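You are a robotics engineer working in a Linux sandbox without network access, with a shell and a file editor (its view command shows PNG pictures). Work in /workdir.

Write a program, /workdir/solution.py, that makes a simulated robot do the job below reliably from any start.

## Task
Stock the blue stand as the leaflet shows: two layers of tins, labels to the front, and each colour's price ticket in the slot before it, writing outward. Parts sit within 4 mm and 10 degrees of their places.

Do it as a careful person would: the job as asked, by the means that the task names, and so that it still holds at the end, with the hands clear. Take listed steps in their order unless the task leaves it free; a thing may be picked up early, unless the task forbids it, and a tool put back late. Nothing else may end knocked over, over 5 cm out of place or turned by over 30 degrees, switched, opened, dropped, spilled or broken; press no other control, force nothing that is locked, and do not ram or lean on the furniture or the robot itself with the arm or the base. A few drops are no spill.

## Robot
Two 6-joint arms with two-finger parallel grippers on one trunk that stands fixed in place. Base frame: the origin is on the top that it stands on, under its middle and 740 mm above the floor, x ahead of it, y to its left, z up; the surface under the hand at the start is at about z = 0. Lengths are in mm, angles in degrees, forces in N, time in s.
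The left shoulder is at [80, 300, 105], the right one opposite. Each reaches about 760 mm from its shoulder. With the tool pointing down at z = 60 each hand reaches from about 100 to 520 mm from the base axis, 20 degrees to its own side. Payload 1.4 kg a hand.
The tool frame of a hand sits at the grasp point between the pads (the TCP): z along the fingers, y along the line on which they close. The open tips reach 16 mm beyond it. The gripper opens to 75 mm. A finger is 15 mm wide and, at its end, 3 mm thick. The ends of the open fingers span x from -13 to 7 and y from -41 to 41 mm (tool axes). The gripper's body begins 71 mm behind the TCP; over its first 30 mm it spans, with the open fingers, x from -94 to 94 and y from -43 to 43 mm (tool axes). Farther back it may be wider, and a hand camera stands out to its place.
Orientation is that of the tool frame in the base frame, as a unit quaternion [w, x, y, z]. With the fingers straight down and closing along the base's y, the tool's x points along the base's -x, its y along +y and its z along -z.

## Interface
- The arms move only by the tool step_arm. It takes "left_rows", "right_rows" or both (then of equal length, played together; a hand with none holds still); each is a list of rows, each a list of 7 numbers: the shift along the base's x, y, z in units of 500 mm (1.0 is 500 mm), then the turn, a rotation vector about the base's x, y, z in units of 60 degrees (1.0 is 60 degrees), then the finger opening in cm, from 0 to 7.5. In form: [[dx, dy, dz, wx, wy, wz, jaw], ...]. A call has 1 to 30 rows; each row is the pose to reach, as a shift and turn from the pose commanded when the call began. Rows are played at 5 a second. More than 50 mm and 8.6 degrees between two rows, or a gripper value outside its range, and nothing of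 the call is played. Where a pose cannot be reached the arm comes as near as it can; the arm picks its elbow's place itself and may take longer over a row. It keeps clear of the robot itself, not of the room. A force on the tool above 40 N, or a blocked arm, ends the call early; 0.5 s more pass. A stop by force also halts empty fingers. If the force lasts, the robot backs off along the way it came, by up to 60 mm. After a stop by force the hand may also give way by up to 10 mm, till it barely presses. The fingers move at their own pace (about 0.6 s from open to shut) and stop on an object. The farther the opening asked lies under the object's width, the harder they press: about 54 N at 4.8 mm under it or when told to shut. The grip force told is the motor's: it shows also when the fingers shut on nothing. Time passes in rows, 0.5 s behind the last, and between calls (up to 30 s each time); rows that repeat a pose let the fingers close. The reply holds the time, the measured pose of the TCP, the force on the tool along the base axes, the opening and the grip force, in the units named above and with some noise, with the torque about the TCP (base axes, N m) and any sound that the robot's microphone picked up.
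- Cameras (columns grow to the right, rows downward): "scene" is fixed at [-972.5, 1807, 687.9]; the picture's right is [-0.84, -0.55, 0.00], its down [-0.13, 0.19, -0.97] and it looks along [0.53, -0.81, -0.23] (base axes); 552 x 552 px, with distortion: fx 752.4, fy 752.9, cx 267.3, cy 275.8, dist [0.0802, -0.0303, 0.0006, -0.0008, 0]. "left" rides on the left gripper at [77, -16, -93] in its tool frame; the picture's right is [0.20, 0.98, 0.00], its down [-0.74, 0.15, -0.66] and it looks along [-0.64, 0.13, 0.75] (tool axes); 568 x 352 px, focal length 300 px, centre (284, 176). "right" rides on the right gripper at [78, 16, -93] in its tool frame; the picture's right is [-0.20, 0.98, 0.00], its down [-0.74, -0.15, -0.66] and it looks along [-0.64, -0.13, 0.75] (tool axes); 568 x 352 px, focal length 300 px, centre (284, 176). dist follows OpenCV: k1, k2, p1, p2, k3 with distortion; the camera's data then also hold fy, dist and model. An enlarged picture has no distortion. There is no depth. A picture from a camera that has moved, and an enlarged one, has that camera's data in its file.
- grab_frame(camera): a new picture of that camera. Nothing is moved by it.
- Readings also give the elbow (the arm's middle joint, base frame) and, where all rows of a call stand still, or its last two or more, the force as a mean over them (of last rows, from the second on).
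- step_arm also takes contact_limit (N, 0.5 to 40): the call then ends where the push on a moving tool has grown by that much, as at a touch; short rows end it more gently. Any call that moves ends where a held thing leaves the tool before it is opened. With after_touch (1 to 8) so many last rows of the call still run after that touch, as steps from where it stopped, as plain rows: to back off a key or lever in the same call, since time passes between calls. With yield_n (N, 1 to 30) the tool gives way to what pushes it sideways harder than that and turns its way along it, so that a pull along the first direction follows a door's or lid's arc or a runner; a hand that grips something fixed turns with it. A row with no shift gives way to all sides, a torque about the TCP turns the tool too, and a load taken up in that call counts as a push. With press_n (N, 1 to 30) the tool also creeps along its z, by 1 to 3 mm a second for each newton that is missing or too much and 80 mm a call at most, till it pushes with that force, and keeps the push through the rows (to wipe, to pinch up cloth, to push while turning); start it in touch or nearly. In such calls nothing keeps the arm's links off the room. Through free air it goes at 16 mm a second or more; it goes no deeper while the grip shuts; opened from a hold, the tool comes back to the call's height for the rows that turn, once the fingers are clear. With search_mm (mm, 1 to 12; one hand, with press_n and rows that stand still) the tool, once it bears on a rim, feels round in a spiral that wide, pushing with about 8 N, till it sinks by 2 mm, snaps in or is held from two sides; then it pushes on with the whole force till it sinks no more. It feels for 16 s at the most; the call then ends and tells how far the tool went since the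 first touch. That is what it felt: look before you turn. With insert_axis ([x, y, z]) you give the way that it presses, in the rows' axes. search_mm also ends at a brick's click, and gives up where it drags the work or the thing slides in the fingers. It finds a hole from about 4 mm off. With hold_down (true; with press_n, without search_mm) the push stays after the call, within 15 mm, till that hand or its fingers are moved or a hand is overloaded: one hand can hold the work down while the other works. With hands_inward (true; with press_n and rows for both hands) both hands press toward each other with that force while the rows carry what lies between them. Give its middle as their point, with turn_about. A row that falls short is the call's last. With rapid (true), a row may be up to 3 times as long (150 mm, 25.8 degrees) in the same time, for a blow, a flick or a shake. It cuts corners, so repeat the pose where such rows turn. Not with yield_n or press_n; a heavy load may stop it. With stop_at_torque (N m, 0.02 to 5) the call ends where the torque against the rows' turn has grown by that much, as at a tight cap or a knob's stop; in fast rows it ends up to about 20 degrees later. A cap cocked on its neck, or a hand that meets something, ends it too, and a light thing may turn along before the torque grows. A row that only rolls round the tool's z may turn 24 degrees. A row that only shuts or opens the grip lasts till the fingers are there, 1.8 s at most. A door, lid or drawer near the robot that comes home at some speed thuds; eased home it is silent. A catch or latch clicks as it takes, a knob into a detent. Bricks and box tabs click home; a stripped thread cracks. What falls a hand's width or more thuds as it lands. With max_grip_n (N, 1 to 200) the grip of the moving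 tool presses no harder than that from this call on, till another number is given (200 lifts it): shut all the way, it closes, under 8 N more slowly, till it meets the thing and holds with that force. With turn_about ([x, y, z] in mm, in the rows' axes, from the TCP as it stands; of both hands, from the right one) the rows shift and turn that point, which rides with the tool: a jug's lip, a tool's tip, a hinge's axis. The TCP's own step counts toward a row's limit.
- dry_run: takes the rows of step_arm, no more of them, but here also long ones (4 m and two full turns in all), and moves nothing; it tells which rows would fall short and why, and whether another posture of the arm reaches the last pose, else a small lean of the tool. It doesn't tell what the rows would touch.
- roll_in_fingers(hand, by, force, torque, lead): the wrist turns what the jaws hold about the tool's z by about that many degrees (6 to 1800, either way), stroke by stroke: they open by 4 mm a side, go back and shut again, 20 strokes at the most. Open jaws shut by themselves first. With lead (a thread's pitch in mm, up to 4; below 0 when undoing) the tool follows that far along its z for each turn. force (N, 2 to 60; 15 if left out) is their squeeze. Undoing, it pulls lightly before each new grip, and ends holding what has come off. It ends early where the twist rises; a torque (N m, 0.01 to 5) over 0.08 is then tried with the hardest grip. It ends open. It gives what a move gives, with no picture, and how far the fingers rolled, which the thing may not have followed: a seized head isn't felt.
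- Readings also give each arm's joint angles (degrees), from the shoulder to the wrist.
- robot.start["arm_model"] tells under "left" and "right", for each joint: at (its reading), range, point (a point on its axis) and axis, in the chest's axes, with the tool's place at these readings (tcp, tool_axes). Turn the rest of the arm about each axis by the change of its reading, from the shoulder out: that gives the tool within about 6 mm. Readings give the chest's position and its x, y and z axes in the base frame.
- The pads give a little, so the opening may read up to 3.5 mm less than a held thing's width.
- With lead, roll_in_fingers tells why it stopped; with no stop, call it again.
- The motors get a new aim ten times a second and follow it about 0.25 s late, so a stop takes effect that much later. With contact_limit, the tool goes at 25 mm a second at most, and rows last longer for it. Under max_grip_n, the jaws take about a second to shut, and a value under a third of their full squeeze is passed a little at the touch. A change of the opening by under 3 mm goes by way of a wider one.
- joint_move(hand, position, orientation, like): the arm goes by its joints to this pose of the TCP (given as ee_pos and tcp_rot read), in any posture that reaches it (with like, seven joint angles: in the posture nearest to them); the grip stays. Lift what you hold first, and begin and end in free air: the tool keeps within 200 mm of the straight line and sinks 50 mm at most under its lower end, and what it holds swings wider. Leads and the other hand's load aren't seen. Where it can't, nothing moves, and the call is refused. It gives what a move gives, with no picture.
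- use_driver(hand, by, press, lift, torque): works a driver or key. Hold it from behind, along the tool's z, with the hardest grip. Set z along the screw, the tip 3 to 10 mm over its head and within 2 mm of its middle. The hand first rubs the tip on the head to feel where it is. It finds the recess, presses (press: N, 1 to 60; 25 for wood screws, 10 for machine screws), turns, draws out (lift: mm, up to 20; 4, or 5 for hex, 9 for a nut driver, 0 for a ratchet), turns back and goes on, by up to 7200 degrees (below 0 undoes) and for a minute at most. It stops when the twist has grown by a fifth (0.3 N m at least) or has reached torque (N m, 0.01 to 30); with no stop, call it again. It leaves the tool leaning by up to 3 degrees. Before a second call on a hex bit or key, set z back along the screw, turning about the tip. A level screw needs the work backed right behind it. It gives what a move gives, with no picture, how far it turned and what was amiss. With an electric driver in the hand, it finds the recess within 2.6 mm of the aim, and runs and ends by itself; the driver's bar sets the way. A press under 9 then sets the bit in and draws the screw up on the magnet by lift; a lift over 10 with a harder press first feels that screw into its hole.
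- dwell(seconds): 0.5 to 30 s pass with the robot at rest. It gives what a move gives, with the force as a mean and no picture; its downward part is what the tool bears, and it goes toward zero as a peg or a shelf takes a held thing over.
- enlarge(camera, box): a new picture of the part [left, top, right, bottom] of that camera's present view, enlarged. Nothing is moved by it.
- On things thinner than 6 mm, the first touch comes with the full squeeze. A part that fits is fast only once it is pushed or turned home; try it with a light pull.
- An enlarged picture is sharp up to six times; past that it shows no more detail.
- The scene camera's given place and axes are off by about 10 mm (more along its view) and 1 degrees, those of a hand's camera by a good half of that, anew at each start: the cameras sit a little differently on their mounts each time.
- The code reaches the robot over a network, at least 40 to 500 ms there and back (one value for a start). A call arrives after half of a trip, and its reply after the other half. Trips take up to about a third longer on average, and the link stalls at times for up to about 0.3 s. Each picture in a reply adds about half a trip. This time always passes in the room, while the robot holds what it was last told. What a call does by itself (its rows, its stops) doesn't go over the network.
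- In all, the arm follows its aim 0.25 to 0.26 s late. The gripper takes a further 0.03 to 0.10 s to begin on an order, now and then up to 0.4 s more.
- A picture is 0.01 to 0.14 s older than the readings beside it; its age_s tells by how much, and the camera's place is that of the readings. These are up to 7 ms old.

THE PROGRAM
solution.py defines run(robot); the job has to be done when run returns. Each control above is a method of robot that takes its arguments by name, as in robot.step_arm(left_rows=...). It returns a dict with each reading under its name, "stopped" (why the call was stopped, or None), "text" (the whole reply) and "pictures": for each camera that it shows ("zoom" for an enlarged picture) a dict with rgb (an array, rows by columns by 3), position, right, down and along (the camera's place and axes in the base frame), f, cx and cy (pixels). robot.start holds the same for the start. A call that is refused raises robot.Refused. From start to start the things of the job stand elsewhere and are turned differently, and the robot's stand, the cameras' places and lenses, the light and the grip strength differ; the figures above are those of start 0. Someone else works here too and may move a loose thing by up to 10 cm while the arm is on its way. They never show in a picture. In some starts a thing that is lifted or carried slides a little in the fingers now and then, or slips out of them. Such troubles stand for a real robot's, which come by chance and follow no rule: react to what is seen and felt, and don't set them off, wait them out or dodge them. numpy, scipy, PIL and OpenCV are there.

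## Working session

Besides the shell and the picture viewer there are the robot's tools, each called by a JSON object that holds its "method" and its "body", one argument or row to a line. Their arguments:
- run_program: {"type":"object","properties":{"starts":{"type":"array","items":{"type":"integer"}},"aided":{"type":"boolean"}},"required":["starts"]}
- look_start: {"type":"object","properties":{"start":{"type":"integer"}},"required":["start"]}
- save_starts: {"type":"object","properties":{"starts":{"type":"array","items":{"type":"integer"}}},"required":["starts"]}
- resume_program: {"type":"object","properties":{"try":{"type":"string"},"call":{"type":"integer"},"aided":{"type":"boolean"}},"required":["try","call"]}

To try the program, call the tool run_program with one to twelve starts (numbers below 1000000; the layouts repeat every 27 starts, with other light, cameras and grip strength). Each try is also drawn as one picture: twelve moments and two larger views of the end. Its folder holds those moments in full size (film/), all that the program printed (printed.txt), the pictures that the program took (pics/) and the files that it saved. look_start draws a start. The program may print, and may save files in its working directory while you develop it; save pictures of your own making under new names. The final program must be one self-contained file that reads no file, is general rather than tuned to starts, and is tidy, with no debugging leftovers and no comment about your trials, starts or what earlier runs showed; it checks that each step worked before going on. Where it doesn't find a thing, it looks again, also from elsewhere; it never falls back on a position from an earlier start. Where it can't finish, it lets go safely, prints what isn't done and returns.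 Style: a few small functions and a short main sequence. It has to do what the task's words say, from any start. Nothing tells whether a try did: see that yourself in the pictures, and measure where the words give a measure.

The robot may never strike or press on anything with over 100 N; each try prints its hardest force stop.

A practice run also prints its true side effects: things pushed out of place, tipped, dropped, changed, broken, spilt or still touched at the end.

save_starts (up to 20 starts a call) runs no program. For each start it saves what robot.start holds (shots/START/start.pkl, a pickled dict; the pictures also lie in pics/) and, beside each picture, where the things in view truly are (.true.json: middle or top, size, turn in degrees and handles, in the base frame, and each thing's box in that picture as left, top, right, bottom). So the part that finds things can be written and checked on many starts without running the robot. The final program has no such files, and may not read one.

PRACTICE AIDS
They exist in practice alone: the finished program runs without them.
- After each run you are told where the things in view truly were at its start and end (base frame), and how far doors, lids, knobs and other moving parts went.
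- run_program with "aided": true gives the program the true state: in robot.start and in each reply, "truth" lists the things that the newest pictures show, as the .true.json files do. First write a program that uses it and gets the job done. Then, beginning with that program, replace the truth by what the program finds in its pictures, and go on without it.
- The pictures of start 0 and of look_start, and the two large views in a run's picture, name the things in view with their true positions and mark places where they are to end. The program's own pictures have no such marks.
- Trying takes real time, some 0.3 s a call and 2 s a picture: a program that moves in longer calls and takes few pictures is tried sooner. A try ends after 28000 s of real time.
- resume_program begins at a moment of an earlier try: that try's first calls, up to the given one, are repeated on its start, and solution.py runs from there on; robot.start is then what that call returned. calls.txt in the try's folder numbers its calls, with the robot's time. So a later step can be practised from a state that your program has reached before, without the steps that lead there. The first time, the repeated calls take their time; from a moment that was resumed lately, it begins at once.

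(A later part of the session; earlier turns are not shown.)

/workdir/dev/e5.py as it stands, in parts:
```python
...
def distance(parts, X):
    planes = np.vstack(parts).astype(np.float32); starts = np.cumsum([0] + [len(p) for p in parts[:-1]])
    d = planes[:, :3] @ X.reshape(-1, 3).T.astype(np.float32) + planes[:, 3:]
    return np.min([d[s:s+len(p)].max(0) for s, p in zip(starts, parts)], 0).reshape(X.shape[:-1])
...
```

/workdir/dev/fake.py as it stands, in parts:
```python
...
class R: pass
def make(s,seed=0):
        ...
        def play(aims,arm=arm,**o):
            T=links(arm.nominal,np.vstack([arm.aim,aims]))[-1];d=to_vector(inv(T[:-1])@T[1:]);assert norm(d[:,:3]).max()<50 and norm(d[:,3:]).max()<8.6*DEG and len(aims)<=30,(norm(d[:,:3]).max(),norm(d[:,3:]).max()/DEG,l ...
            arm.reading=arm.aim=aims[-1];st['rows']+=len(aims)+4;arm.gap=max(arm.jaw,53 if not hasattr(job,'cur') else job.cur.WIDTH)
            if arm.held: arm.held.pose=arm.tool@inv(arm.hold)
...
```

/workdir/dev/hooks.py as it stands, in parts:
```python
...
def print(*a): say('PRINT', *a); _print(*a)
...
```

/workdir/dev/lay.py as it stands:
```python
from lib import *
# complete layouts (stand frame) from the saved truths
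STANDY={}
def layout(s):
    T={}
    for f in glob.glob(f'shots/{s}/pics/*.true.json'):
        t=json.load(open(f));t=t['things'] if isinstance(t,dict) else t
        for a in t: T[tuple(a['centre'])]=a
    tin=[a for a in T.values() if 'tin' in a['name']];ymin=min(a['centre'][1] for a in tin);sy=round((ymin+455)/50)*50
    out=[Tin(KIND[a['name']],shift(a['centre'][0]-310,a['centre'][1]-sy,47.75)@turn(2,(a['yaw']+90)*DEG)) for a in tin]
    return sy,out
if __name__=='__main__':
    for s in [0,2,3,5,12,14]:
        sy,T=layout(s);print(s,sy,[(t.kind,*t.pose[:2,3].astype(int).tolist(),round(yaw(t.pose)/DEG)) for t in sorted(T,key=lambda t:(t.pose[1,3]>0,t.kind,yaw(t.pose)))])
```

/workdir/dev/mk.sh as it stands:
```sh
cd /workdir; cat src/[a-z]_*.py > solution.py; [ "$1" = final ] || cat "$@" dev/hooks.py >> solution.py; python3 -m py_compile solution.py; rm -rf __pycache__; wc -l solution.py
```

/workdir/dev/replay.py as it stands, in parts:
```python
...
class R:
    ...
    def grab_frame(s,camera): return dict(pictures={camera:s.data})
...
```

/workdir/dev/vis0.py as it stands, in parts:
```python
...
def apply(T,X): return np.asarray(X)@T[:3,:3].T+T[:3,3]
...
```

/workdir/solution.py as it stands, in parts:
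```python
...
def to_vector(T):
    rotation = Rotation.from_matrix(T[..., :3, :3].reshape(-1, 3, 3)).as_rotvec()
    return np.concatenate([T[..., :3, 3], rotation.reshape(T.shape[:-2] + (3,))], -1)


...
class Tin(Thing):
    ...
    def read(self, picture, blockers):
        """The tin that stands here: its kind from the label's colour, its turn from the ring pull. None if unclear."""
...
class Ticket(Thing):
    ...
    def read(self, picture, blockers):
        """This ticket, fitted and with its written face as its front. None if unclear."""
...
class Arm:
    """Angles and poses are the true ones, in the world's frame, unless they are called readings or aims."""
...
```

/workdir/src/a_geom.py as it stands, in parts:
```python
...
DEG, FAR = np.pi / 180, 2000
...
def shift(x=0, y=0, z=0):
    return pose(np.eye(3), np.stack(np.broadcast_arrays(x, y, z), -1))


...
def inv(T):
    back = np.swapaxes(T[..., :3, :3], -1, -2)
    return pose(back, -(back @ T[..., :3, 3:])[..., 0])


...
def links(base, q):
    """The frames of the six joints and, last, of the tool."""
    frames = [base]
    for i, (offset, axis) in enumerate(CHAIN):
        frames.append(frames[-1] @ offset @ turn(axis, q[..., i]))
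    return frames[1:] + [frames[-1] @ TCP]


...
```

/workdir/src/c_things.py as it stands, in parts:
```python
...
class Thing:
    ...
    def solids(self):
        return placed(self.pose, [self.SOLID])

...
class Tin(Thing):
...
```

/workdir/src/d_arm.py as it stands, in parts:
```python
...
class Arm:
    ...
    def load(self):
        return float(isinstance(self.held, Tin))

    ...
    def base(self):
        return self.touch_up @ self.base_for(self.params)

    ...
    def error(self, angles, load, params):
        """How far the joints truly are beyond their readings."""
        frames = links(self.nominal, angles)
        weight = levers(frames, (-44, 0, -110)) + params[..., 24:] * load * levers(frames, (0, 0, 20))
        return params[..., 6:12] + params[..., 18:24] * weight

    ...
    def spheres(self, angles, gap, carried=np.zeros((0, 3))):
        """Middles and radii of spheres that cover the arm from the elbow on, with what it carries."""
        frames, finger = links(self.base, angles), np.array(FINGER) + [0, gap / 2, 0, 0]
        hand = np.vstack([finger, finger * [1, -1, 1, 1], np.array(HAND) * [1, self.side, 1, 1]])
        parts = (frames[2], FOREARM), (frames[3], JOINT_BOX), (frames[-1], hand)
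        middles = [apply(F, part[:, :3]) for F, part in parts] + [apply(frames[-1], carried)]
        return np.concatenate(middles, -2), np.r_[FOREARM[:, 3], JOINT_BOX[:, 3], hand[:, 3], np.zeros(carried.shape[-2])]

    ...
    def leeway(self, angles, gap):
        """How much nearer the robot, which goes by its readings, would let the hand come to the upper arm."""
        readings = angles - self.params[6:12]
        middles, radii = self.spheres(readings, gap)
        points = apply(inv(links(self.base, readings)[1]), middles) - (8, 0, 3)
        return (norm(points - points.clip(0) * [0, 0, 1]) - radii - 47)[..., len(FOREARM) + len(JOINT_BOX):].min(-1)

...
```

View /workdir/dev/a.png

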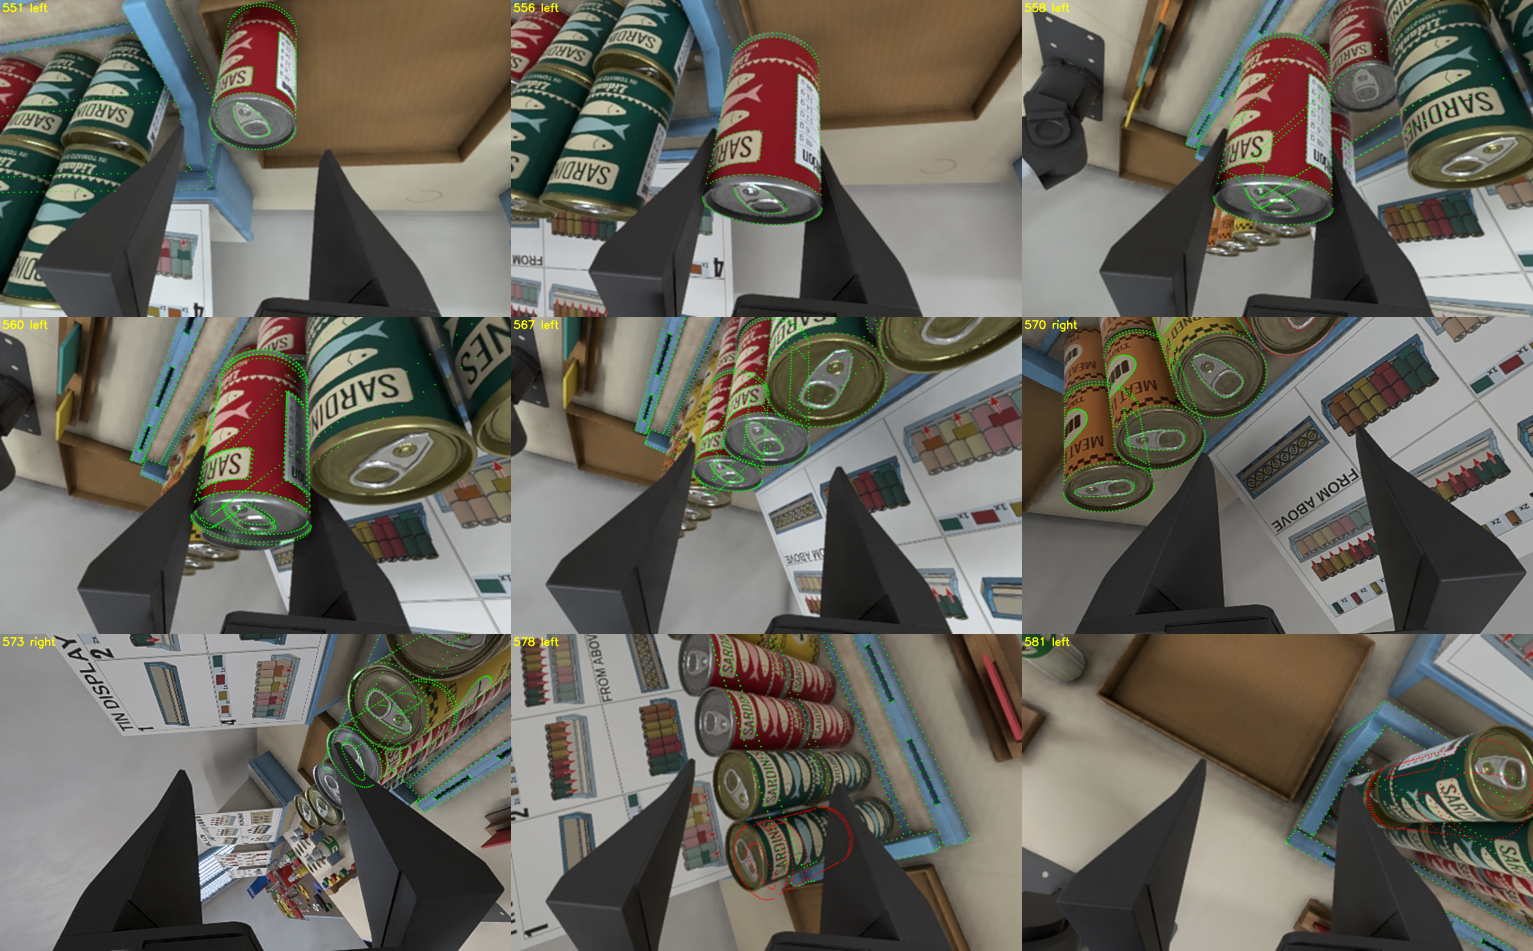

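```bash
cd /workdir; export OMP_NUM_THREADS=1 PYTHONPATH=$PYTHONPATH:dev; cat > dev/t16.py <<'E'
from fake import *
np.set_printoptions(precision=1,suppress=True,linewidth=200)
d='runs/024_start293';job,st,sy=make(293%27);L=pickle.load(open(d+'/log.pkl','rb'));arm=job.arms[0]
for e in L:
    if 538<=e['n']<=556:
        if e['e']=='snap' and e['arm']=='left':
            arm.params=e['params'];arm.seat=e['seat'];print(e['n'],'snap',[(a['centre'],a['yaw']) for a in e['truth'] if a['name']=='sardine tin' and a['centre'][2]>100],sy)
        if e['e']=='settle': print(e)
        if e['e']=='play' and e['arm']=='left':
            q=np.vstack([e['aims'],e['reading']]);q=q+arm.error(q+arm.params[6:12],0,arm.params);m,r=arm.spheres(q,e['o']['left_finger_gap'])
            c=distance(Tin(0,shift(0,194.25,149.25)).solids(),m)-r;i=c[:-1].min(1).argmin();T=links(arm.base,q)[-1]
            print(e['n'],'aims',c[:-1].min(1)[-8:],'end',c[-1].min(),apply(inv(T[-1]),m[-1])[c[-1].argmin()],r[c[-1].argmin()],'F',e['o']['left_ft_force'],'tool',T[-1][:3,3],'aim',T[-2][:3,3])
            if e['n']==544: print('tin in tool frame: axis ends',apply(inv(T[-1]),[(0,194,193),(0,194,105)]),'y axis',T[-1][:3,1],'x',T[-1][:3,0],'z',T[-1][:3,2],q[-1]/DEG, 'torque',e['o']['left_wrist_torque'])
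E
timeout 200 python3 dev/t16.py
```

```text
542 aims [67.6 58.4 56.  42.2 32.3 31.8 32.1 32.9] end 32.316619873046875 [-78.  -48.5 -68. ] 11.0 F [-0.8, 0.0, -0.4] tool [-24.7 314.  116. ] aim [-24.1 316.4 113. ]
543 snap [([310.0, 38.0, 149.0], -90.0), ([310.0, 95.0, 149.0], -91.0)] -100
544 aims [27.3 21.3 13.   5.6  5.6  5.7  5.7  5.7] end 1.5789642333984375 [-78.  -48.5 -68. ] 11.0 F [-0.4, 0.4, 1.1] tool [  4.9 285.7  77.9] aim [ -2.4 292.5  67.6]
tin in tool frame: axis ends [[-119.6  -58.5  -62.9]
 [ -74.8  -58.4   12.9]] y axis [ 0.8  0.6 -0. ] x [-0.5  0.7 -0.5] z [ 0.3 -0.4 -0.9] [-18.9 -11.2 113.9  52.1  17.3  30.7] torque [-0.12, -0.02, 0.05]
{'e': 'settle', 'n': 544, 'before': array([ 7.1, -7. ,  8.6]), 'after': array([ 7.1, -7. ,  8.6]), 'held': False}
545 aims [ 3.1  6.1  7.   9.6 20.2 27.9 31. ] end 34.57575988769531 [-78.  -48.5 -68. ] 11.0 F [-1.1, -0.7, -1.8] tool [-22.8 319.4 118.6] aim [-17.8 313.4 126.1]
546 aims [38.7] end 39.26234436035156 [-84. -30. -78.] 12.0 F [-1.0, -0.4, -0.6] tool [-23.4 319.6 120.9] aim [-22.5 318.7 121.3]
547 aims [122.8 123.4 124.  124.6 125.1 125.6 125.9 126. ] end 127.76817321777344 [ 4.  -6.4 13. ] 2.5 F [0.1, -1.9, -0.8] tool [-76.8 350.2 192.5] aim [-77.1 348.3 192.1]
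548 snap [([311.0, 36.0, 149.0], -92.0), ([321.0, 89.0, 149.0], -90.0)] -100
549 aims [107.9] end 108.47627258300781 [  4.  -39.7  13. ] 2.5 F [0.4, 0.7, 0.6] tool [-76.6 349.9 192.6] aim [-78.  348.9 192.6]
550 aims [75.  61.5 48.8 39.9 32.2 20.3 12.   9. ] end 12.237548828125 [-78.  -48.3 -68. ] 11.0 F [0.5, -0.2, 0.5] tool [-18.3 302.  125.9] aim [-18.1 302.1 122.8]
551 snap [([311.0, 36.0, 149.0], -92.0), ([321.0, 89.0, 149.0], -90.0)] -100
552 aims [8.7 4.  2.9 4.3 5.3 5.3 5.2 5. ] end 5.4736328125 [-78.  -48.2 -68. ] 11.0 F [0.6, -0.1, 1.4] tool [ -1.  293.5  67.3] aim [ -1.7 293.5  67.7]
553 aims [5.3 5.2] end 4.2025909423828125 [-78.  -48.2 -68. ] 11.0 F [-0.4, -0.2, -1.4] tool [ -2.3 293.3  68.9] aim [ -1.6 293.6  71.2]
{'e': 'settle', 'n': 553, 'before': array([ 0.5, -0.3, -2.1]), 'after': array([-0.7, -0.5, -0.5]), 'held': False}
554 aims [14.8] end 15.228271484375 [-78.  -37.3 -68. ] 11.0 F [-0.2, -0.2, 0.2] tool [ -2.5 294.   69.1] aim [ -2.1 293.4  70.7]
555 aims [16.1 15.8 15.9 20.8 23.1 24.8 27.9 28.1] end 29.709121704101562 [-33.  -32.3 -30. ] 6.0 F [-5.8, 1.5, -6.8] tool [ -1.3 295.2 172.9] aim [  0.6 293.1 178. ]
556 snap [([311.0, 36.0, 149.0], -92.0), ([321.0, 89.0, 149.0], -90.0)] -100
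```

```bash
cd /workdir; export OMP_NUM_THREADS=1 PYTHONPATH=$PYTHONPATH:dev; cat > dev/t17.py <<'E'
from fake import *
np.set_printoptions(precision=1,suppress=True,linewidth=200)
d='runs/024_start293';job,st,sy=make(293%27);L=pickle.load(open(d+'/log.pkl','rb'));arm=job.arms[0]
for e in L:
    if e['e']=='snap' and e['n']==543: arm.params=e['params'];print(arm.params[6:12]/DEG,arm.base[:3,3])
    if e['n'] in (542,544,545) and e['e']=='play':
        print(e['n'],'before',np.array(e['before'])/DEG);print(e['aims'][-8:]/DEG);print('reading',e['reading']/DEG);print(e['o']['text'][:1500]);print('leeway',arm.leeway(e['aims'][-3:]+arm.params[6:12],75))
E
timeout 200 python3 dev/t17.py
```

```text
542 before [[  1.  -35.5  67.7  58.3  -0.5   2.8]
 [  1.  -35.6  67.8  58.1  -0.9   2.5]]
[[ -9.6 -23.4  93.6  65.6  11.   25.5]
 [-10.8 -22.   96.6  66.4  12.3  28.2]
 [-11.9 -20.7  99.4  67.2  13.5  30.7]
 [-12.9 -19.6 101.9  67.9  14.6  32.9]
 [-13.8 -18.6 104.   68.5  15.5  34.7]
 [-14.4 -17.8 105.6  68.9  16.2  36.1]
 [-14.8 -17.3 106.6  69.2  16.6  37. ]
 [-15.  -17.2 107.   69.3  16.8  37.4]]
reading [-15.1 -17.4 106.6  69.6  17.3  36.8]
t: 1106.2
left_ee_pos: [292.7, 211.9, 123.6]
left_tcp_rot: [0.207, 0.45, 0.861, -0.111]
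left_ft_force: [-0.8, 0.0, -0.4]
left_wrist_torque: [0.04, -0.02, 0.04]
left_finger_gap: 75.0
left_gripper_force: 0.0
left_joint angles: [15.1, -17.4, 0.0, 120.4, 55.8, 72.7, -36.8]
left_elbow: [-1.4, 314.8, 357.8]
right_ee_pos: [305.5, -295.5, 505.7]
right_tcp_rot: [0.728, 0.009, 0.685, 0.015]
right_ft_force: [-0.4, 0.8, 0.4]
right_wrist_torque: [-0.01, 0.0, 0.08]
right_finger_gap: 74.5
right_gripper_force: 0.1
right_joint angles: [1.4, -34.9, 0.0, 80.9, 40.6, 91.1, 1.9]
right_elbow: [-70.1, -304.7, 320.4]
left joints allow a turn about the tool's z of: [80.0, -170.0]
chest position: [-0.0, 0.1, 105.1]
chest axes: [[1.0, 0.0, 0.0], [0.0, 1.0, 0.0], [0.0, 0.0, 1.0]]
leeway [75.5 72.1 70.9]
[ 0.  -0.  -0.  -0.8  0.9 -2.4] [-254.   402.9  103.9]
544 before [[-15.1 -17.4 106.6  69.6  17.3  36.8]
 [-15.1 -17.2 106.8  69.7  17.5  37. ]]
[[-15.6 -16.7 106.8  68.7  16.8  36.4]
 [-16.6 -15.5 107.   67.   16.3  35.7]
 [-17.9 -13.8 107.2  64.7  15.6  34.8]
 [-19.  -12.3 108.   62.   14.9  34. ]
 [-19.1 -11.9 110.7  58.9  14.9  34. ]
 [-19.1 -11.6 113.   56.3  14.9  34. ]
 [-19.1 -11.2 114.5  54.3  15.   34. ]
 [-19.1 -11.  115.1  53.6  15.1  34. ]]
reading [-18.9 -11.6 113.9  52.8  16.5  33.1]
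t: 1108.6
left_ee_pos: [318.0, 185.8, 76.2]
left_tcp_rot: [0.229, 0.452, 0.855, -0.113]
left_ft_force: [-0.4, 0.4, 1.1]
left_wrist_torque: [-0.12, -0.02, 0.05]
left_finger_gap: 75.0
left_gripper_force: 0.0
left_joint angles: [18.9, -11.6, 0.0, 127.7, 38.9, 73.4, -33.1]
left_elbow: [27.4, 312.9, 361.3]
right_ee_pos: [305.5, -295.5, 505.7]
right_tcp_rot: [0.728, 0.01, 0.685, 0.015]
right_ft_force: [1.1, 0.5, 0.8]
right_wrist_torque: [0.01, 0.0, 0.0]
right_finger_gap: 74.5
right_gripper_force: 0.1
right_joint angles: [1.4, -34.9, 0.0, 80.9, 40.6, 91.1, 1.9]
right_elbow: [-70.1, -304.7, 320.4]
left joints allow a turn about the tool's z of: [80.0, -160.0]
chest position: [-0.0, 0.1, 105.1]
chest axes: [[1.0, 0.0, 0.0], [0.0, 1.0, 0.0], [0.0, 0.0, 1.0]]
leeway [76.8 75.7 75.4]
545 before [[-18.9 -11.6 113.9  52.8  16.5  33.1]
 [-19.1 -11.2 114.2  52.6  16.3  33.1]]
[[-19.  -11.9 113.3  54.2  15.9  33.5]
 [-19.  -12.2 112.   57.2  15.   34.2]
 [-18.8 -12.6 109.4  60.5  14.9  34.3]
 [-18.3 -13.4 107.   63.9  15.7  34.8]
 [-16.6 -15.4 106.7  66.6  16.4  36.4]
 [-15.4 -16.8 106.5  68.6  16.8  37.6]
 [-14.9 -17.4 106.4  69.4  17.   38. ]]
reading [-15.1 -16.9 107.2  70.3  15.4  38.7]
t: 1110.6
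left_ee_pos: [290.4, 219.7, 117.1]
left_tcp_rot: [0.191, 0.462, 0.861, -0.095]
left_ft_force: [-1.1, -0.7, -1.8]
left_wrist_torque: [-0.02, -0.06, 0.06]
left_finger_gap: 75.0
left_gripper_force: 0.0
left_joint angles: [15.1, -17.0, 0.0, 121.0, 56.5, 74.6, -38.7]
left_elbow: [4.8, 316.6, 356.3]
right_ee_pos: [305.5, -295.5, 505.8]
right_tcp_rot: [0.728, 0.009, 0.685, 0.015]
right_ft_force: [-0.1, 1.0, 1.5]
right_wrist_torque: [-0.01, 0.05, -0.02]
right_finger_gap: 74.5
right_gripper_force: 0.2
right_joint angles: [1.4, -34.9, 0.0, 80.8, 40.6, 91.1, 1.9]
right_elbow: [-70.1, -304.7, 320.4]
left joints allow a turn about the tool's z of: [80.0, -170.0]
chest position: [-0.0, 0.1, 105.1]
chest axes: [[1.0, 0.0, 0.0], [0.0, 1.0, 0.0], [0.0, 0.0, 1.0]]
leeway [77.7 75.  73.9]
```

```bash
cd /workdir; export OMP_NUM_THREADS=1 PYTHONPATH=$PYTHONPATH:dev; cat > dev/t18.py <<'E'
from fake import *
d='runs/024_start293';L=pickle.load(open(d+'/log.pkl','rb'));e=[e for e in L if e['e']=='play' and e['n']==544][0]
open('solution.py','w').write(''.join(open(f).read() for f in sorted(glob.glob('src/[a-z]_*.py')))+'''
def run(robot):
    np.set_printoptions(precision=1, suppress=True, linewidth=200)
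    arm = Arm.__new__(Arm); arm.robot, arm.name, arm.nominal, arm.held, arm.jaw = robot, 'left', shift(60, 300, 105), None, 75
    arm.aim, aims = np.array(%s), np.array(%s)
    start, T = links(arm.nominal, arm.aim)[-1], links(arm.nominal, aims)[-1]
    rows = np.c_[(T - start)[:, :3, 3] / 500, to_vector(T @ inv(start))[:, 3:] / (60 * DEG), [7.5] * len(T)]
    print(robot.dry_run(left_rows=rows.tolist())['text'][:500])
    for a in aims[1:]:
        arm.play(a[None]); o = robot.grab_frame(camera='left'); t = o['truth']; t = t['things'] if isinstance(t, dict) else t
        o = robot.dwell(seconds=.5)
        print((arm.reading - a) / DEG, o['left_ft_force'], o['left_wrist_torque'], [x['centre'] for x in t if x['centre'][1] > 60 and (x['centre'][2] > 140 or x['centre'][1] > 150)])
''' % (e['before'][1].tolist(),e['aims'].tolist()))
E
python3 dev/t18.py
```

```text
(no output)
```

{"method": "resume_program", "body": {
  "try": "024_start293",
  "call": 543,
  "aided": true
}}

```text
start 293: the program ran to its end; ended at 1120 s after 22 calls; force stops 0; side effects: row teal is still touched; picture: runs/027_start293/film.png
truly, at the start (base frame, mm): sardine tin middle [167.0, -471.0, 48.0], turned -122.0 degrees; sardine tin middle [307.0, 360.0, 48.0], turned -65.0 degrees; sardine tin middle [320.0, -547.0, 48.0], turned -109.0 degrees; sardine tin middle [453.0, 279.0, 48.0], turned -29.0 degrees; price ticket middle [149.0, -161.0, 29.0], turned -94.0 degrees; chili sardine tin middle [241.0, -425.0, 48.0], turned -110.0 degrees; chili sardine tin middle [164.0, -388.0, 48.0], turned -115.0 degrees; chili sardine tin middle [244.0, -509.0, 48.0], turned -18.0 degrees; chili sardine tin middle [308.0, 194.0, 48.0], turned -43.0 degrees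; corned beef tin middle [456.0, 195.0, 48.0], turned -148.0 degrees; corned beef tin middle [380.0, 236.0, 48.0], turned -97.0 degrees; corned beef tin middle [455.0, 361.0, 48.0], turned -84.0 degrees; price ticket middle [143.0, -260.0, 29.0], turned -94.0 degrees; meat loaf tin middle [312.0, -379.0, 48.0], turned -54.0 degrees; meat loaf tin middle [382.0, 319.0, 48.0], turned -104.0 degrees; meat loaf tin middle [307.0, 279.0, 48.0], turned -74.0 degrees
truly, at the end (base frame, mm): sardine tin middle [312.0, 92.0, 64.0], turned -91.0 degrees; sardine tin middle [310.0, 33.0, 150.0], turned -91.0 degrees; sardine tin middle [311.0, 37.0, 62.0], turned -89.0 degrees; sardine tin middle [318.0, 86.0, 151.0], turned -91.0 degrees; price ticket middle [149.0, -161.0, 29.0], turned -94.0 degrees; chili sardine tin middle [309.0, -18.0, 62.0], turned -89.0 degrees; chili sardine tin middle [310.0, -72.0, 149.0], turned -90.0 degrees; chili sardine tin middle [310.0, -73.0, 62.0], turned -90.0 degrees; chili sardine tin middle [308.0, 194.0, 48.0], turned -43.0 degrees; corned beef tin middle [310.0, -184.0, 149.0], turned -90.0 degrees; corned beef tin middle [310.0, -129.0, 149.0], turned -90.0 degrees; corned beef tin middle [312.0, -128.0, 62.0], turned -90.0 degrees; corned beef tin middle [309.0, -183.0, 62.0], turned -90.0 degrees; price ticket middle [143.0, -260.0, 29.0], turned -94.0 degrees; meat loaf tin middle [311.0, -239.0, 149.0], turned -91.0 degrees; meat loaf tin middle [310.0, -295.0, 62.0], turned -90.0 degrees
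every row is in reach
[-0.  -0.5 -0.4  0.5 -0.  -0.2] [0.7, 0.7, -0.3] [-0.02, 0.02, 0.0] [[310.0, 95.0, 149.0], [308.0, 194.0, 48.0]]
[ 0.2 -0.4 -0.4  0.4 -0.1  0.1] [0.1, 0.4, 0.2] [-0.02, 0.03, -0.01] [[310.0, 95.0, 149.0], [308.0, 194.0, 48.0]]
[ 0.3 -0.2 -0.7  0.7  0.1  0.3] [0.4, 0.7, 0.8] [-0.04, 0.02, -0.07] [[310.0, 95.0, 149.0], [308.0, 194.0, 48.0]]
[ 0.3 -0.6 -2.  -0.5  1.2 -0. ] [1.3, 1.7, 4.8] [-0.43, -0.04, -0.05] [[314.0, 92.0, 150.0], [308.0, 194.0, 48.0]]
[ 0.2 -1.2 -2.8 -1.6  2.5 -0.8] [2.0, 1.1, 9.4] [-0.68, -0.03, -0.14] [[317.0, 89.0, 151.0], [308.0, 194.0, 48.0]]
[ 0.  -2.2 -2.7 -2.9  3.3 -1.3] [0.4, 1.9, 9.9] [-0.8, 0.07, -0.11] [[317.0, 87.0, 151.0], [308.0, 194.0, 48.0]]
[-0.  -2.3 -2.8 -3.2  3.6 -1.4] [-1.3, 3.5, 9.6] [-0.89, 0.08, -0.15] [[318.0, 86.0, 151.0], [308.0, 194.0, 48.0]]
```

```bash
cd /workdir; export OMP_NUM_THREADS=1 PYTHONPATH=$PYTHONPATH:dev; sh dev/mk.sh final; cat > dev/t19.py <<'E'
from fake import *
np.set_printoptions(precision=1,suppress=True,linewidth=200)
d='runs/024_start293';job,st,sy=make(293%27);L=pickle.load(open(d+'/log.pkl','rb'));arm=job.arms[0]
arm.params=[e for e in L if e['e']=='snap' and e['n']==543][0]['params'];A=[e for e in L if e['e']=='play' and e['n']==544][0]['aims']
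for k,dq,c,F,Tq in ((3,[.3,-.2,-.7,.7,.1,.3],(0,195,149.25),None,None),(4,[.3,-.6,-2,-.5,1.2,0],(4,192,150),[1.3,1.7,4.8],[-.43,-.04,-.05]),(5,[.2,-1.2,-2.8,-1.6,2.5,-.8],(7,189,151),[2,1.1,9.4],[-.68,-.03,-.14]),(6,[0,-2.2,-2.7,-2.9,3.3,-1.3],(7,187,151),[.4,1.9,9.9],[-.8,.07,-.11]),(7,[0,-2.3,-2.8,-3.2,3.6,-1.4],(8,186,151),[-1.3,3.5,9.6],[-.89,.08,-.15])):
    arm.reading=A[k]+np.array(dq)*DEG;T=arm.tool;top=np.array(c)+[c[0]*.3,(c[1]-195)*.3,43.75]
    az=np.arange(50,131,20)*DEG;rim=top+26.5*np.c_[np.cos(az),np.sin(az),0*az]
    print(k,'TCP',T[:3,3],'rim in tool',apply(inv(T),rim).round().tolist())
    if F:
        r=np.cross(F,Tq)/np.dot(F,F)*1000;r=r+np.array(F)*(top[2]-T[2,3]-r[2])/F[2];print('     line of force meets the lid plane at',T[:3,3]+r,'tool',T[:3,:3].T@r)
E
timeout 100 python3 dev/t19.py; python3 - <<'E'
import cv2,numpy as np
a=cv2.imread('/workdir/runs/027_start293/film.png');print(a.shape);cv2.imwrite('/workdir/dev/a.png',a[600:])
E
```

```text
1507 solution.py
3 TCP [ -1.  293.9 106.4] rim in tool [[-106.0, -31.0, -42.0], [-99.0, -35.0, -46.0], [-93.0, -42.0, -49.0], [-89.0, -50.0, -51.0], [-88.0, -59.0, -52.0]]
4 TCP [  8.  287.2 104.4] rim in tool [[-106.0, -32.0, -42.0], [-99.0, -35.0, -46.0], [-93.0, -42.0, -49.0], [-90.0, -50.0, -52.0], [-89.0, -59.0, -52.0]]
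     line of force meets the lid plane at [ 29.4 237.7 193.8] tool [-91.  -10.2 -50. ]
5 TCP [ 13.7 280.1 102.5] rim in tool [[-106.0, -31.0, -41.0], [-99.0, -35.0, -46.0], [-94.0, -41.0, -49.0], [-91.0, -49.0, -52.0], [-90.0, -59.0, -52.0]]
     line of force meets the lid plane at [ 33.2 224.7 194.8] tool [-98.  -15.2 -46.1]
6 TCP [ 16.9 275.1 101.1] rim in tool [[-106.0, -31.0, -40.0], [-99.0, -35.0, -45.0], [-94.0, -41.0, -49.0], [-91.0, -50.0, -52.0], [-90.0, -59.0, -53.0]]
     line of force meets the lid plane at [ 11.2 212.7 194.8] tool [-93.6 -38.8 -49.3]
7 TCP [ 18.1 273.4  99.8] rim in tool [[-107.0, -31.0, -40.0], [-100.0, -35.0, -45.0], [-95.0, -41.0, -49.0], [-92.0, -49.0, -52.0], [-91.0, -59.0, -53.0]]
     line of force meets the lid plane at [ -3.1 215.4 194.8] tool [-85.  -48.9 -56.8]
(1000, 1280, 3)
```

View /workdir/dev/a.png

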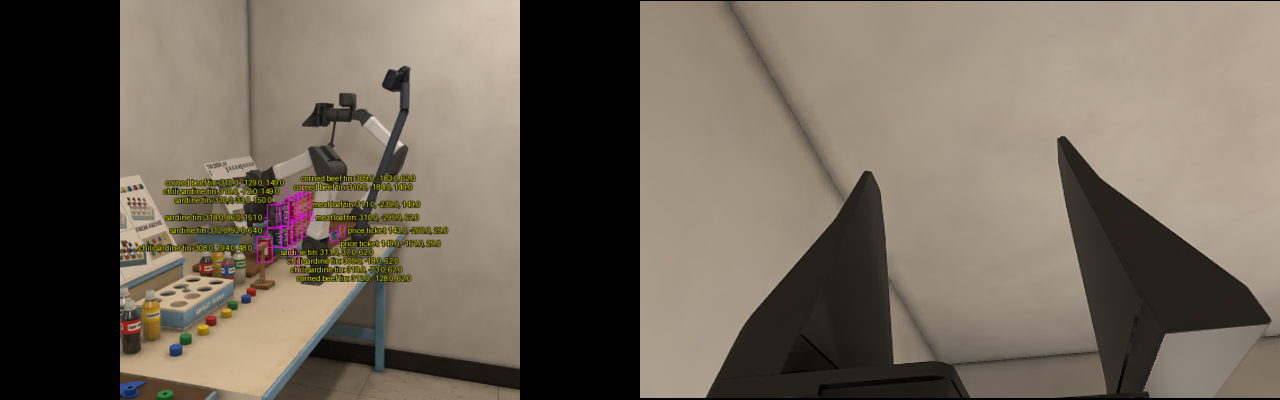

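```bash
cd /workdir; ls; wc -l src/*.py; cat src/d_arm.py
```

```text
dev
old
pics
runs
shots
solution.py
src
start0
  100 src/a_geom.py
  243 src/b_vision.py
  359 src/c_things.py
  227 src/d_arm.py
  138 src/e_plan.py
  440 src/f_job.py
 1507 total


# ---------------------------------------------------------------- an arm: its calibration, its shape and its moves

class Trouble(Exception):
    pass


# What is calibrated: the arm's base in the world (6), joint offsets (6), the camera's seat (6),
# how the joints give under the hand's weight (6), and a tin's weight as a share of the hand's (1).
USUAL = np.r_[np.zeros(18), np.array([0, 1.7, 1.3, 2.3, 5.7, 2]) * DEG / 1000, .25]
DOUBT = np.r_[40, 80, 1.5, np.array([.5, .6, 4, .1, .8, .8, 3, 3, 3]) * DEG, 6, 6, 6, np.full(3, .6 * DEG),
              np.array([.1, 1.5, 1.5, 3, 3, 3]) * DEG / 1000, .15]
WOBBLE = spread(.7, .7, .7, .2, .2, .2)  # of the camera, about its calibrated pose
PLAY = np.array([.13, .25, .16, .23, .31, .15]) * DEG  # by which friction keeps each joint behind its aim
SAG = np.array([0, 1.2, 1.45, 7.7, 7, 9]) * DEG / 1000  # of each joint per mm of a tin's lever
PARKED = np.array([0, -35, 67, 58, 0, 0]) * DEG

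FINGER = [(x, r, z, r) for z, r, xs in (
    (13, 2.5, (-6, 4)), (7, 2.5, (-10,)), (1, 3, (-14, 5.5)), (-5, 3, (-18.5,)), (-12, 4, (-22.5, 6)), (-20, 5, (-27,)),
    (-30, 6, (-33, -14, 5)), (-46, 8, (-44, -20, 4)), (-68, 11, (-78, -50, -22, 5))) for x in xs]
HAND = [(x, y, -78, 12) for x in (-84, -44, -5) for y in (-30, 30)] + [
    (-44, 0, -105, 31), (-44, 0, -138, 31), (-44, 0, -170, 32), (-81, 0, -98, 17), (85, -18, -103, 19), (35, -9, -120, 10)]
FOREARM = np.array([(0, 0, 0, 55), (0, 0, 85, 45), (0, 0, 170, 45)])
JOINT_BOX = np.array([(0, 0, 0, 50), (-67, -12, 52, 30), (-67, 12, 52, 30)]
                     + [(x, y, z, 14) for x in (-54, -81) for y, z in ((-16, 76), (-9, 87), (0, 90), (9, 87), (16, 76))])


def levers(frames, point):
    """The lever of a weight at this point of the tool about each joint."""
    at = apply(frames[-1], [point])[..., 0, :]
    return np.stack([(np.cross(at - F[..., :3, 3], [0, 0, -1]) * F[..., :3, axis]).sum(-1)
                     for F, (_, axis) in zip(frames, CHAIN)], -1)


def wobble(M):
    """The camera's wobble as a covariance of the pose M of what it sees."""
    carry = to_vector(inv(M) @ from_vector(np.eye(6) * 1e-5) @ M).T * 1e5
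    return carry @ WOBBLE @ carry.T


class Arm:
    """Angles and poses are the true ones, in the world's frame, unless they are called readings or aims."""

    def __init__(self, robot, name):
        self.robot, self.name, self.side = robot, name, 1 if name == 'left' else -1
        self.nominal = shift(60, 300 * self.side, 105)
        self.held, self.hold, self.origin = None, None, None  # the thing, the tool's pose in its frame, where it stood
        self.lost, self.jaw, self.opening, self.way_out = None, 75, 75, []
        self.setbacks = np.zeros((0, 6))  # angles at which work has failed
        self.sights, self.params, self.covariance, self.touch_up = [], USUAL, np.eye(len(USUAL)), np.eye(4)
        self.read(robot.start)
        self.aim = self.reading
        self.seat = inv(links(self.nominal, self.reading)[-1]) @ camera_pose(robot.start['pictures'][name])
        self.develop(robot.start['pictures'][name])

    def read(self, reply):
        w, *axis = reply[self.name + '_tcp_rot']
        self.reading = joints(self.nominal, pose(Rotation.from_quat(axis + [w]).as_matrix(), reply[self.name + '_ee_pos']))
        self.gap = reply[self.name + '_finger_gap']

    @property
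    def load(self):
        return float(isinstance(self.held, Tin))

    @property
    def carried(self):
        return apply(inv(self.hold), self.held.SKIN) if self.held else np.zeros((0, 3))

    @property
    def base(self):
        return self.touch_up @ self.base_for(self.params)

    @property
    def mount(self):
        return self.seat @ from_vector(self.params[12:18])

    @property
    def angles(self):
        return self.reading + self.error(self.reading + self.params[6:12], self.load, self.params)

    @property
    def tool(self):
        return links(self.base, self.angles)[-1]

    @property
    def parked(self):
        return abs(self.angles - PARKED).max() < 8 * DEG

    def base_for(self, params):
        return from_vector(params[..., :6]) @ shift(-305, 50) @ self.nominal

    def error(self, angles, load, params):
        """How far the joints truly are beyond their readings."""
        frames = links(self.nominal, angles)
        weight = levers(frames, (-44, 0, -110)) + params[..., 24:] * load * levers(frames, (0, 0, 20))
        return params[..., 6:12] + params[..., 18:24] * weight

    def misfit(self, readings, loads, Ms):
        """How the stand's expected poses differ from the seen ones, and the derivatives by the parameters."""
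        params = self.params + np.vstack([0 * DOUBT, np.diag(DOUBT) * 1e-4])[:, None]
        angles = readings + self.error(readings + params[..., 6:12], loads, params)
        cameras = links(self.base_for(params), angles)[-1] @ self.seat @ from_vector(params[..., 12:18])
        off = to_vector(inv(cameras @ Ms))
        return off[0], (off[1:] - off[0]).transpose(1, 2, 0) * 1e4

    def calibrate(self):
        readings, loads, Ms, weights = map(np.array, zip(*self.sights))
        for _ in range(3 if len(Ms) < 20 else 1):
            off, J = self.misfit(readings, loads, Ms)
            trust = weights / (1 + off[:, None] @ weights @ off[..., None] / 20)
            self.covariance = np.linalg.inv(np.eye(len(USUAL)) + (J.transpose(0, 2, 1) @ trust @ J).sum(0))
            slope = (self.params - USUAL) / DOUBT + (off[:, None] @ trust @ J).sum(0)[0]
            self.params = self.params - self.covariance @ slope * DOUBT

    def develop(self, data):
        self.picture = Picture(data, self.tool @ self.mount, placed(inv(self.mount), self.hand_solids()))
        return self.picture

    def snap(self, things):
        """A picture. Where it shows the stand, that improves the calibration and sets the arm right hereabouts."""
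        self.touch_up = np.eye(4)
        picture = self.develop(self.robot.grab_frame(camera=self.name)['pictures'][self.name])
        M = inv(picture.camera)
        J = self.misfit(self.reading[None], self.load, M)[1][0]
        doubt = J @ self.covariance @ J.T + wobble(M)
        M, information, good = fit_stand(picture, doubt, blockers(picture, things))
        if good.sum() > 40 and good.mean() > .55:
            weight = np.linalg.inv(4 * np.linalg.inv(information + 1e-3 * np.linalg.inv(doubt)) + wobble(M))
            self.sights.append((self.reading, [self.load], M, weight))
            self.calibrate()
            self.touch_up = inv(self.tool @ self.mount @ M)
            picture.camera = inv(M)
        return picture

    def hand_solids(self):
        finger = np.vstack([box((-11, 0, 15), (5, 3, 16)), box((-80, 0, -80), (10, 20, -64))]) + [0, self.gap / 2, 0]
        return [hull(finger), hull(finger * [1, -1, 1]), block((-90, -60, -105), (0, 60, -72))]

    def spheres(self, angles, gap, carried=np.zeros((0, 3))):
        """Middles and radii of spheres that cover the arm from the elbow on, with what it carries."""
        frames, finger = links(self.base, angles), np.array(FINGER) + [0, gap / 2, 0, 0]
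        hand = np.vstack([finger, finger * [1, -1, 1, 1], np.array(HAND) * [1, self.side, 1, 1]])
        parts = (frames[2], FOREARM), (frames[3], JOINT_BOX), (frames[-1], hand)
        middles = [apply(F, part[:, :3]) for F, part in parts] + [apply(frames[-1], carried)]
        return np.concatenate(middles, -2), np.r_[FOREARM[:, 3], JOINT_BOX[:, 3], hand[:, 3], np.zeros(carried.shape[-2])]

    def margin(self, angles):
        return np.minimum(margin(angles), margin(angles - self.params[6:12]))

    def leeway(self, angles, gap):
        """How much nearer the robot, which goes by its readings, would let the hand come to the upper arm."""
        readings = angles - self.params[6:12]
        middles, radii = self.spheres(readings, gap)
        points = apply(inv(links(self.base, readings)[1]), middles) - (8, 0, 3)
        return (norm(points - points.clip(0) * [0, 0, 1]) - radii - 47)[..., len(FOREARM) + len(JOINT_BOX):].min(-1)

    def reach(self, T, pivot=None):
        """Angles for tool poses. Those out of reach lean outward about the pivot as little as will do."""
        pivot = (T[..., :3, 3] if pivot is None else pivot)[..., None, :]
        frame = pose(np.eye(3), pivot) @ turn(2, yaw(self.base) + joints(self.base, T)[..., :1])
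        angles = joints(self.base, frame @ turn(1, -np.arange(0, 43, 3) * DEG) @ inv(frame) @ T[..., None, :, :])
        first = np.minimum(self.margin(angles), 2.5).argmax(-1)
        return np.take_along_axis(angles, first[..., None, None], -2)[..., 0, :]

    def play(self, aims, **options):
        start, T = links(self.nominal, self.aim)[-1], links(self.nominal, aims)[-1]
        rows = np.c_[(T - start)[:, :3, 3] / 500, to_vector(T @ inv(start))[:, 3:] / (60 * DEG), [self.jaw / 10] * len(T)]
        try:
            reply = self.robot.step_arm(**{self.name + '_rows': rows.tolist()}, **options)
        except self.robot.Refused as refusal:
            raise Trouble(refusal)
        self.read(reply)
        self.aim = self.reading if reply['stopped'] else aims[-1]
        if self.held and ('left the tool' in (reply['stopped'] or '') or self.gap < self.held.WIDTH / 3):
            self.lost, self.held = (self.held, np.array([self.held.pose[:2, 3], self.tool[:2, 3]])), None
            raise Trouble('it slipped out of the fingers')
        if self.held:
            self.held.pose = self.tool @ inv(self.hold)
        if reply['stopped']:
            raise Trouble(reply['stopped'])

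    def follow(self, path, pace=28, touching=False):
        """Go through these angles, easing in and out and leading each joint by its play and its sag."""
        path = np.vstack([self.angles, path])
        path = np.vstack([np.linspace(a, b, 8, endpoint=False) for a, b in zip(path, path[1:])] + [path[-1]])
        tools = links(self.base, path)[-1]
        steps = to_vector(inv(tools[:-1]) @ tools[1:])
        arc = np.r_[0, np.cumsum(np.maximum(norm(steps[:, :3]), 330 * norm(steps[:, 3:])) + 1e-9)]
        calls = int(arc[-1] / pace / 28) + 1
        share = np.linspace(0, 1, int(arc[-1] / pace / calls) + 3)
        for call in range(calls):
            along = arc[-1] * (call + share ** 2 * (3 - 2 * share)) / calls
            angles = np.transpose([np.interp(along, arc, column) for column in path.T])
            lead = PLAY * np.tanh(np.diff(angles, axis=0) / (.004 * DEG))
            load = self.load * (1 - touching * along[1:, None] / arc[-1])
            lead -= SAG * load * levers(links(self.nominal, angles[1:]), (0, 0, 20))
            self.play(angles[1:] - self.error(angles[1:], self.load, self.params) + lead)
            if not touching:
                self.aim = self.reading + lead[-1] + np.clip((self.aim - self.reading - lead[-1]) / 2, -.1 * DEG, .1 * DEG)

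    def move(self, T, pace, touching=False):
        self.follow(joints(self.base, T), pace, touching)

    def settle(self, T, within):
        """Bring the TCP this near to a place that it has been sent to."""
        for _ in range(3):
            miss = norm((self.tool - T)[:3, 3])
            if miss > 8:
                raise Trouble('something is in the way')
            if miss > within:
                self.move(T, 4)

    def withdraw(self):
        """Follow the way out from the last place of work, from the present height on."""
        higher = [angles for angles in self.way_out if links(self.base, angles)[-1][2, 3] > self.tool[2, 3] + 2]
        if higher:
            self.follow(higher, 13)
        self.way_out = []

    def shun(self, angles):
        self.setbacks = np.vstack([self.setbacks, angles])

    def set_jaw(self, opening):
        if opening != self.jaw:
            self.jaw = opening
            self.play(self.aim[None])
```

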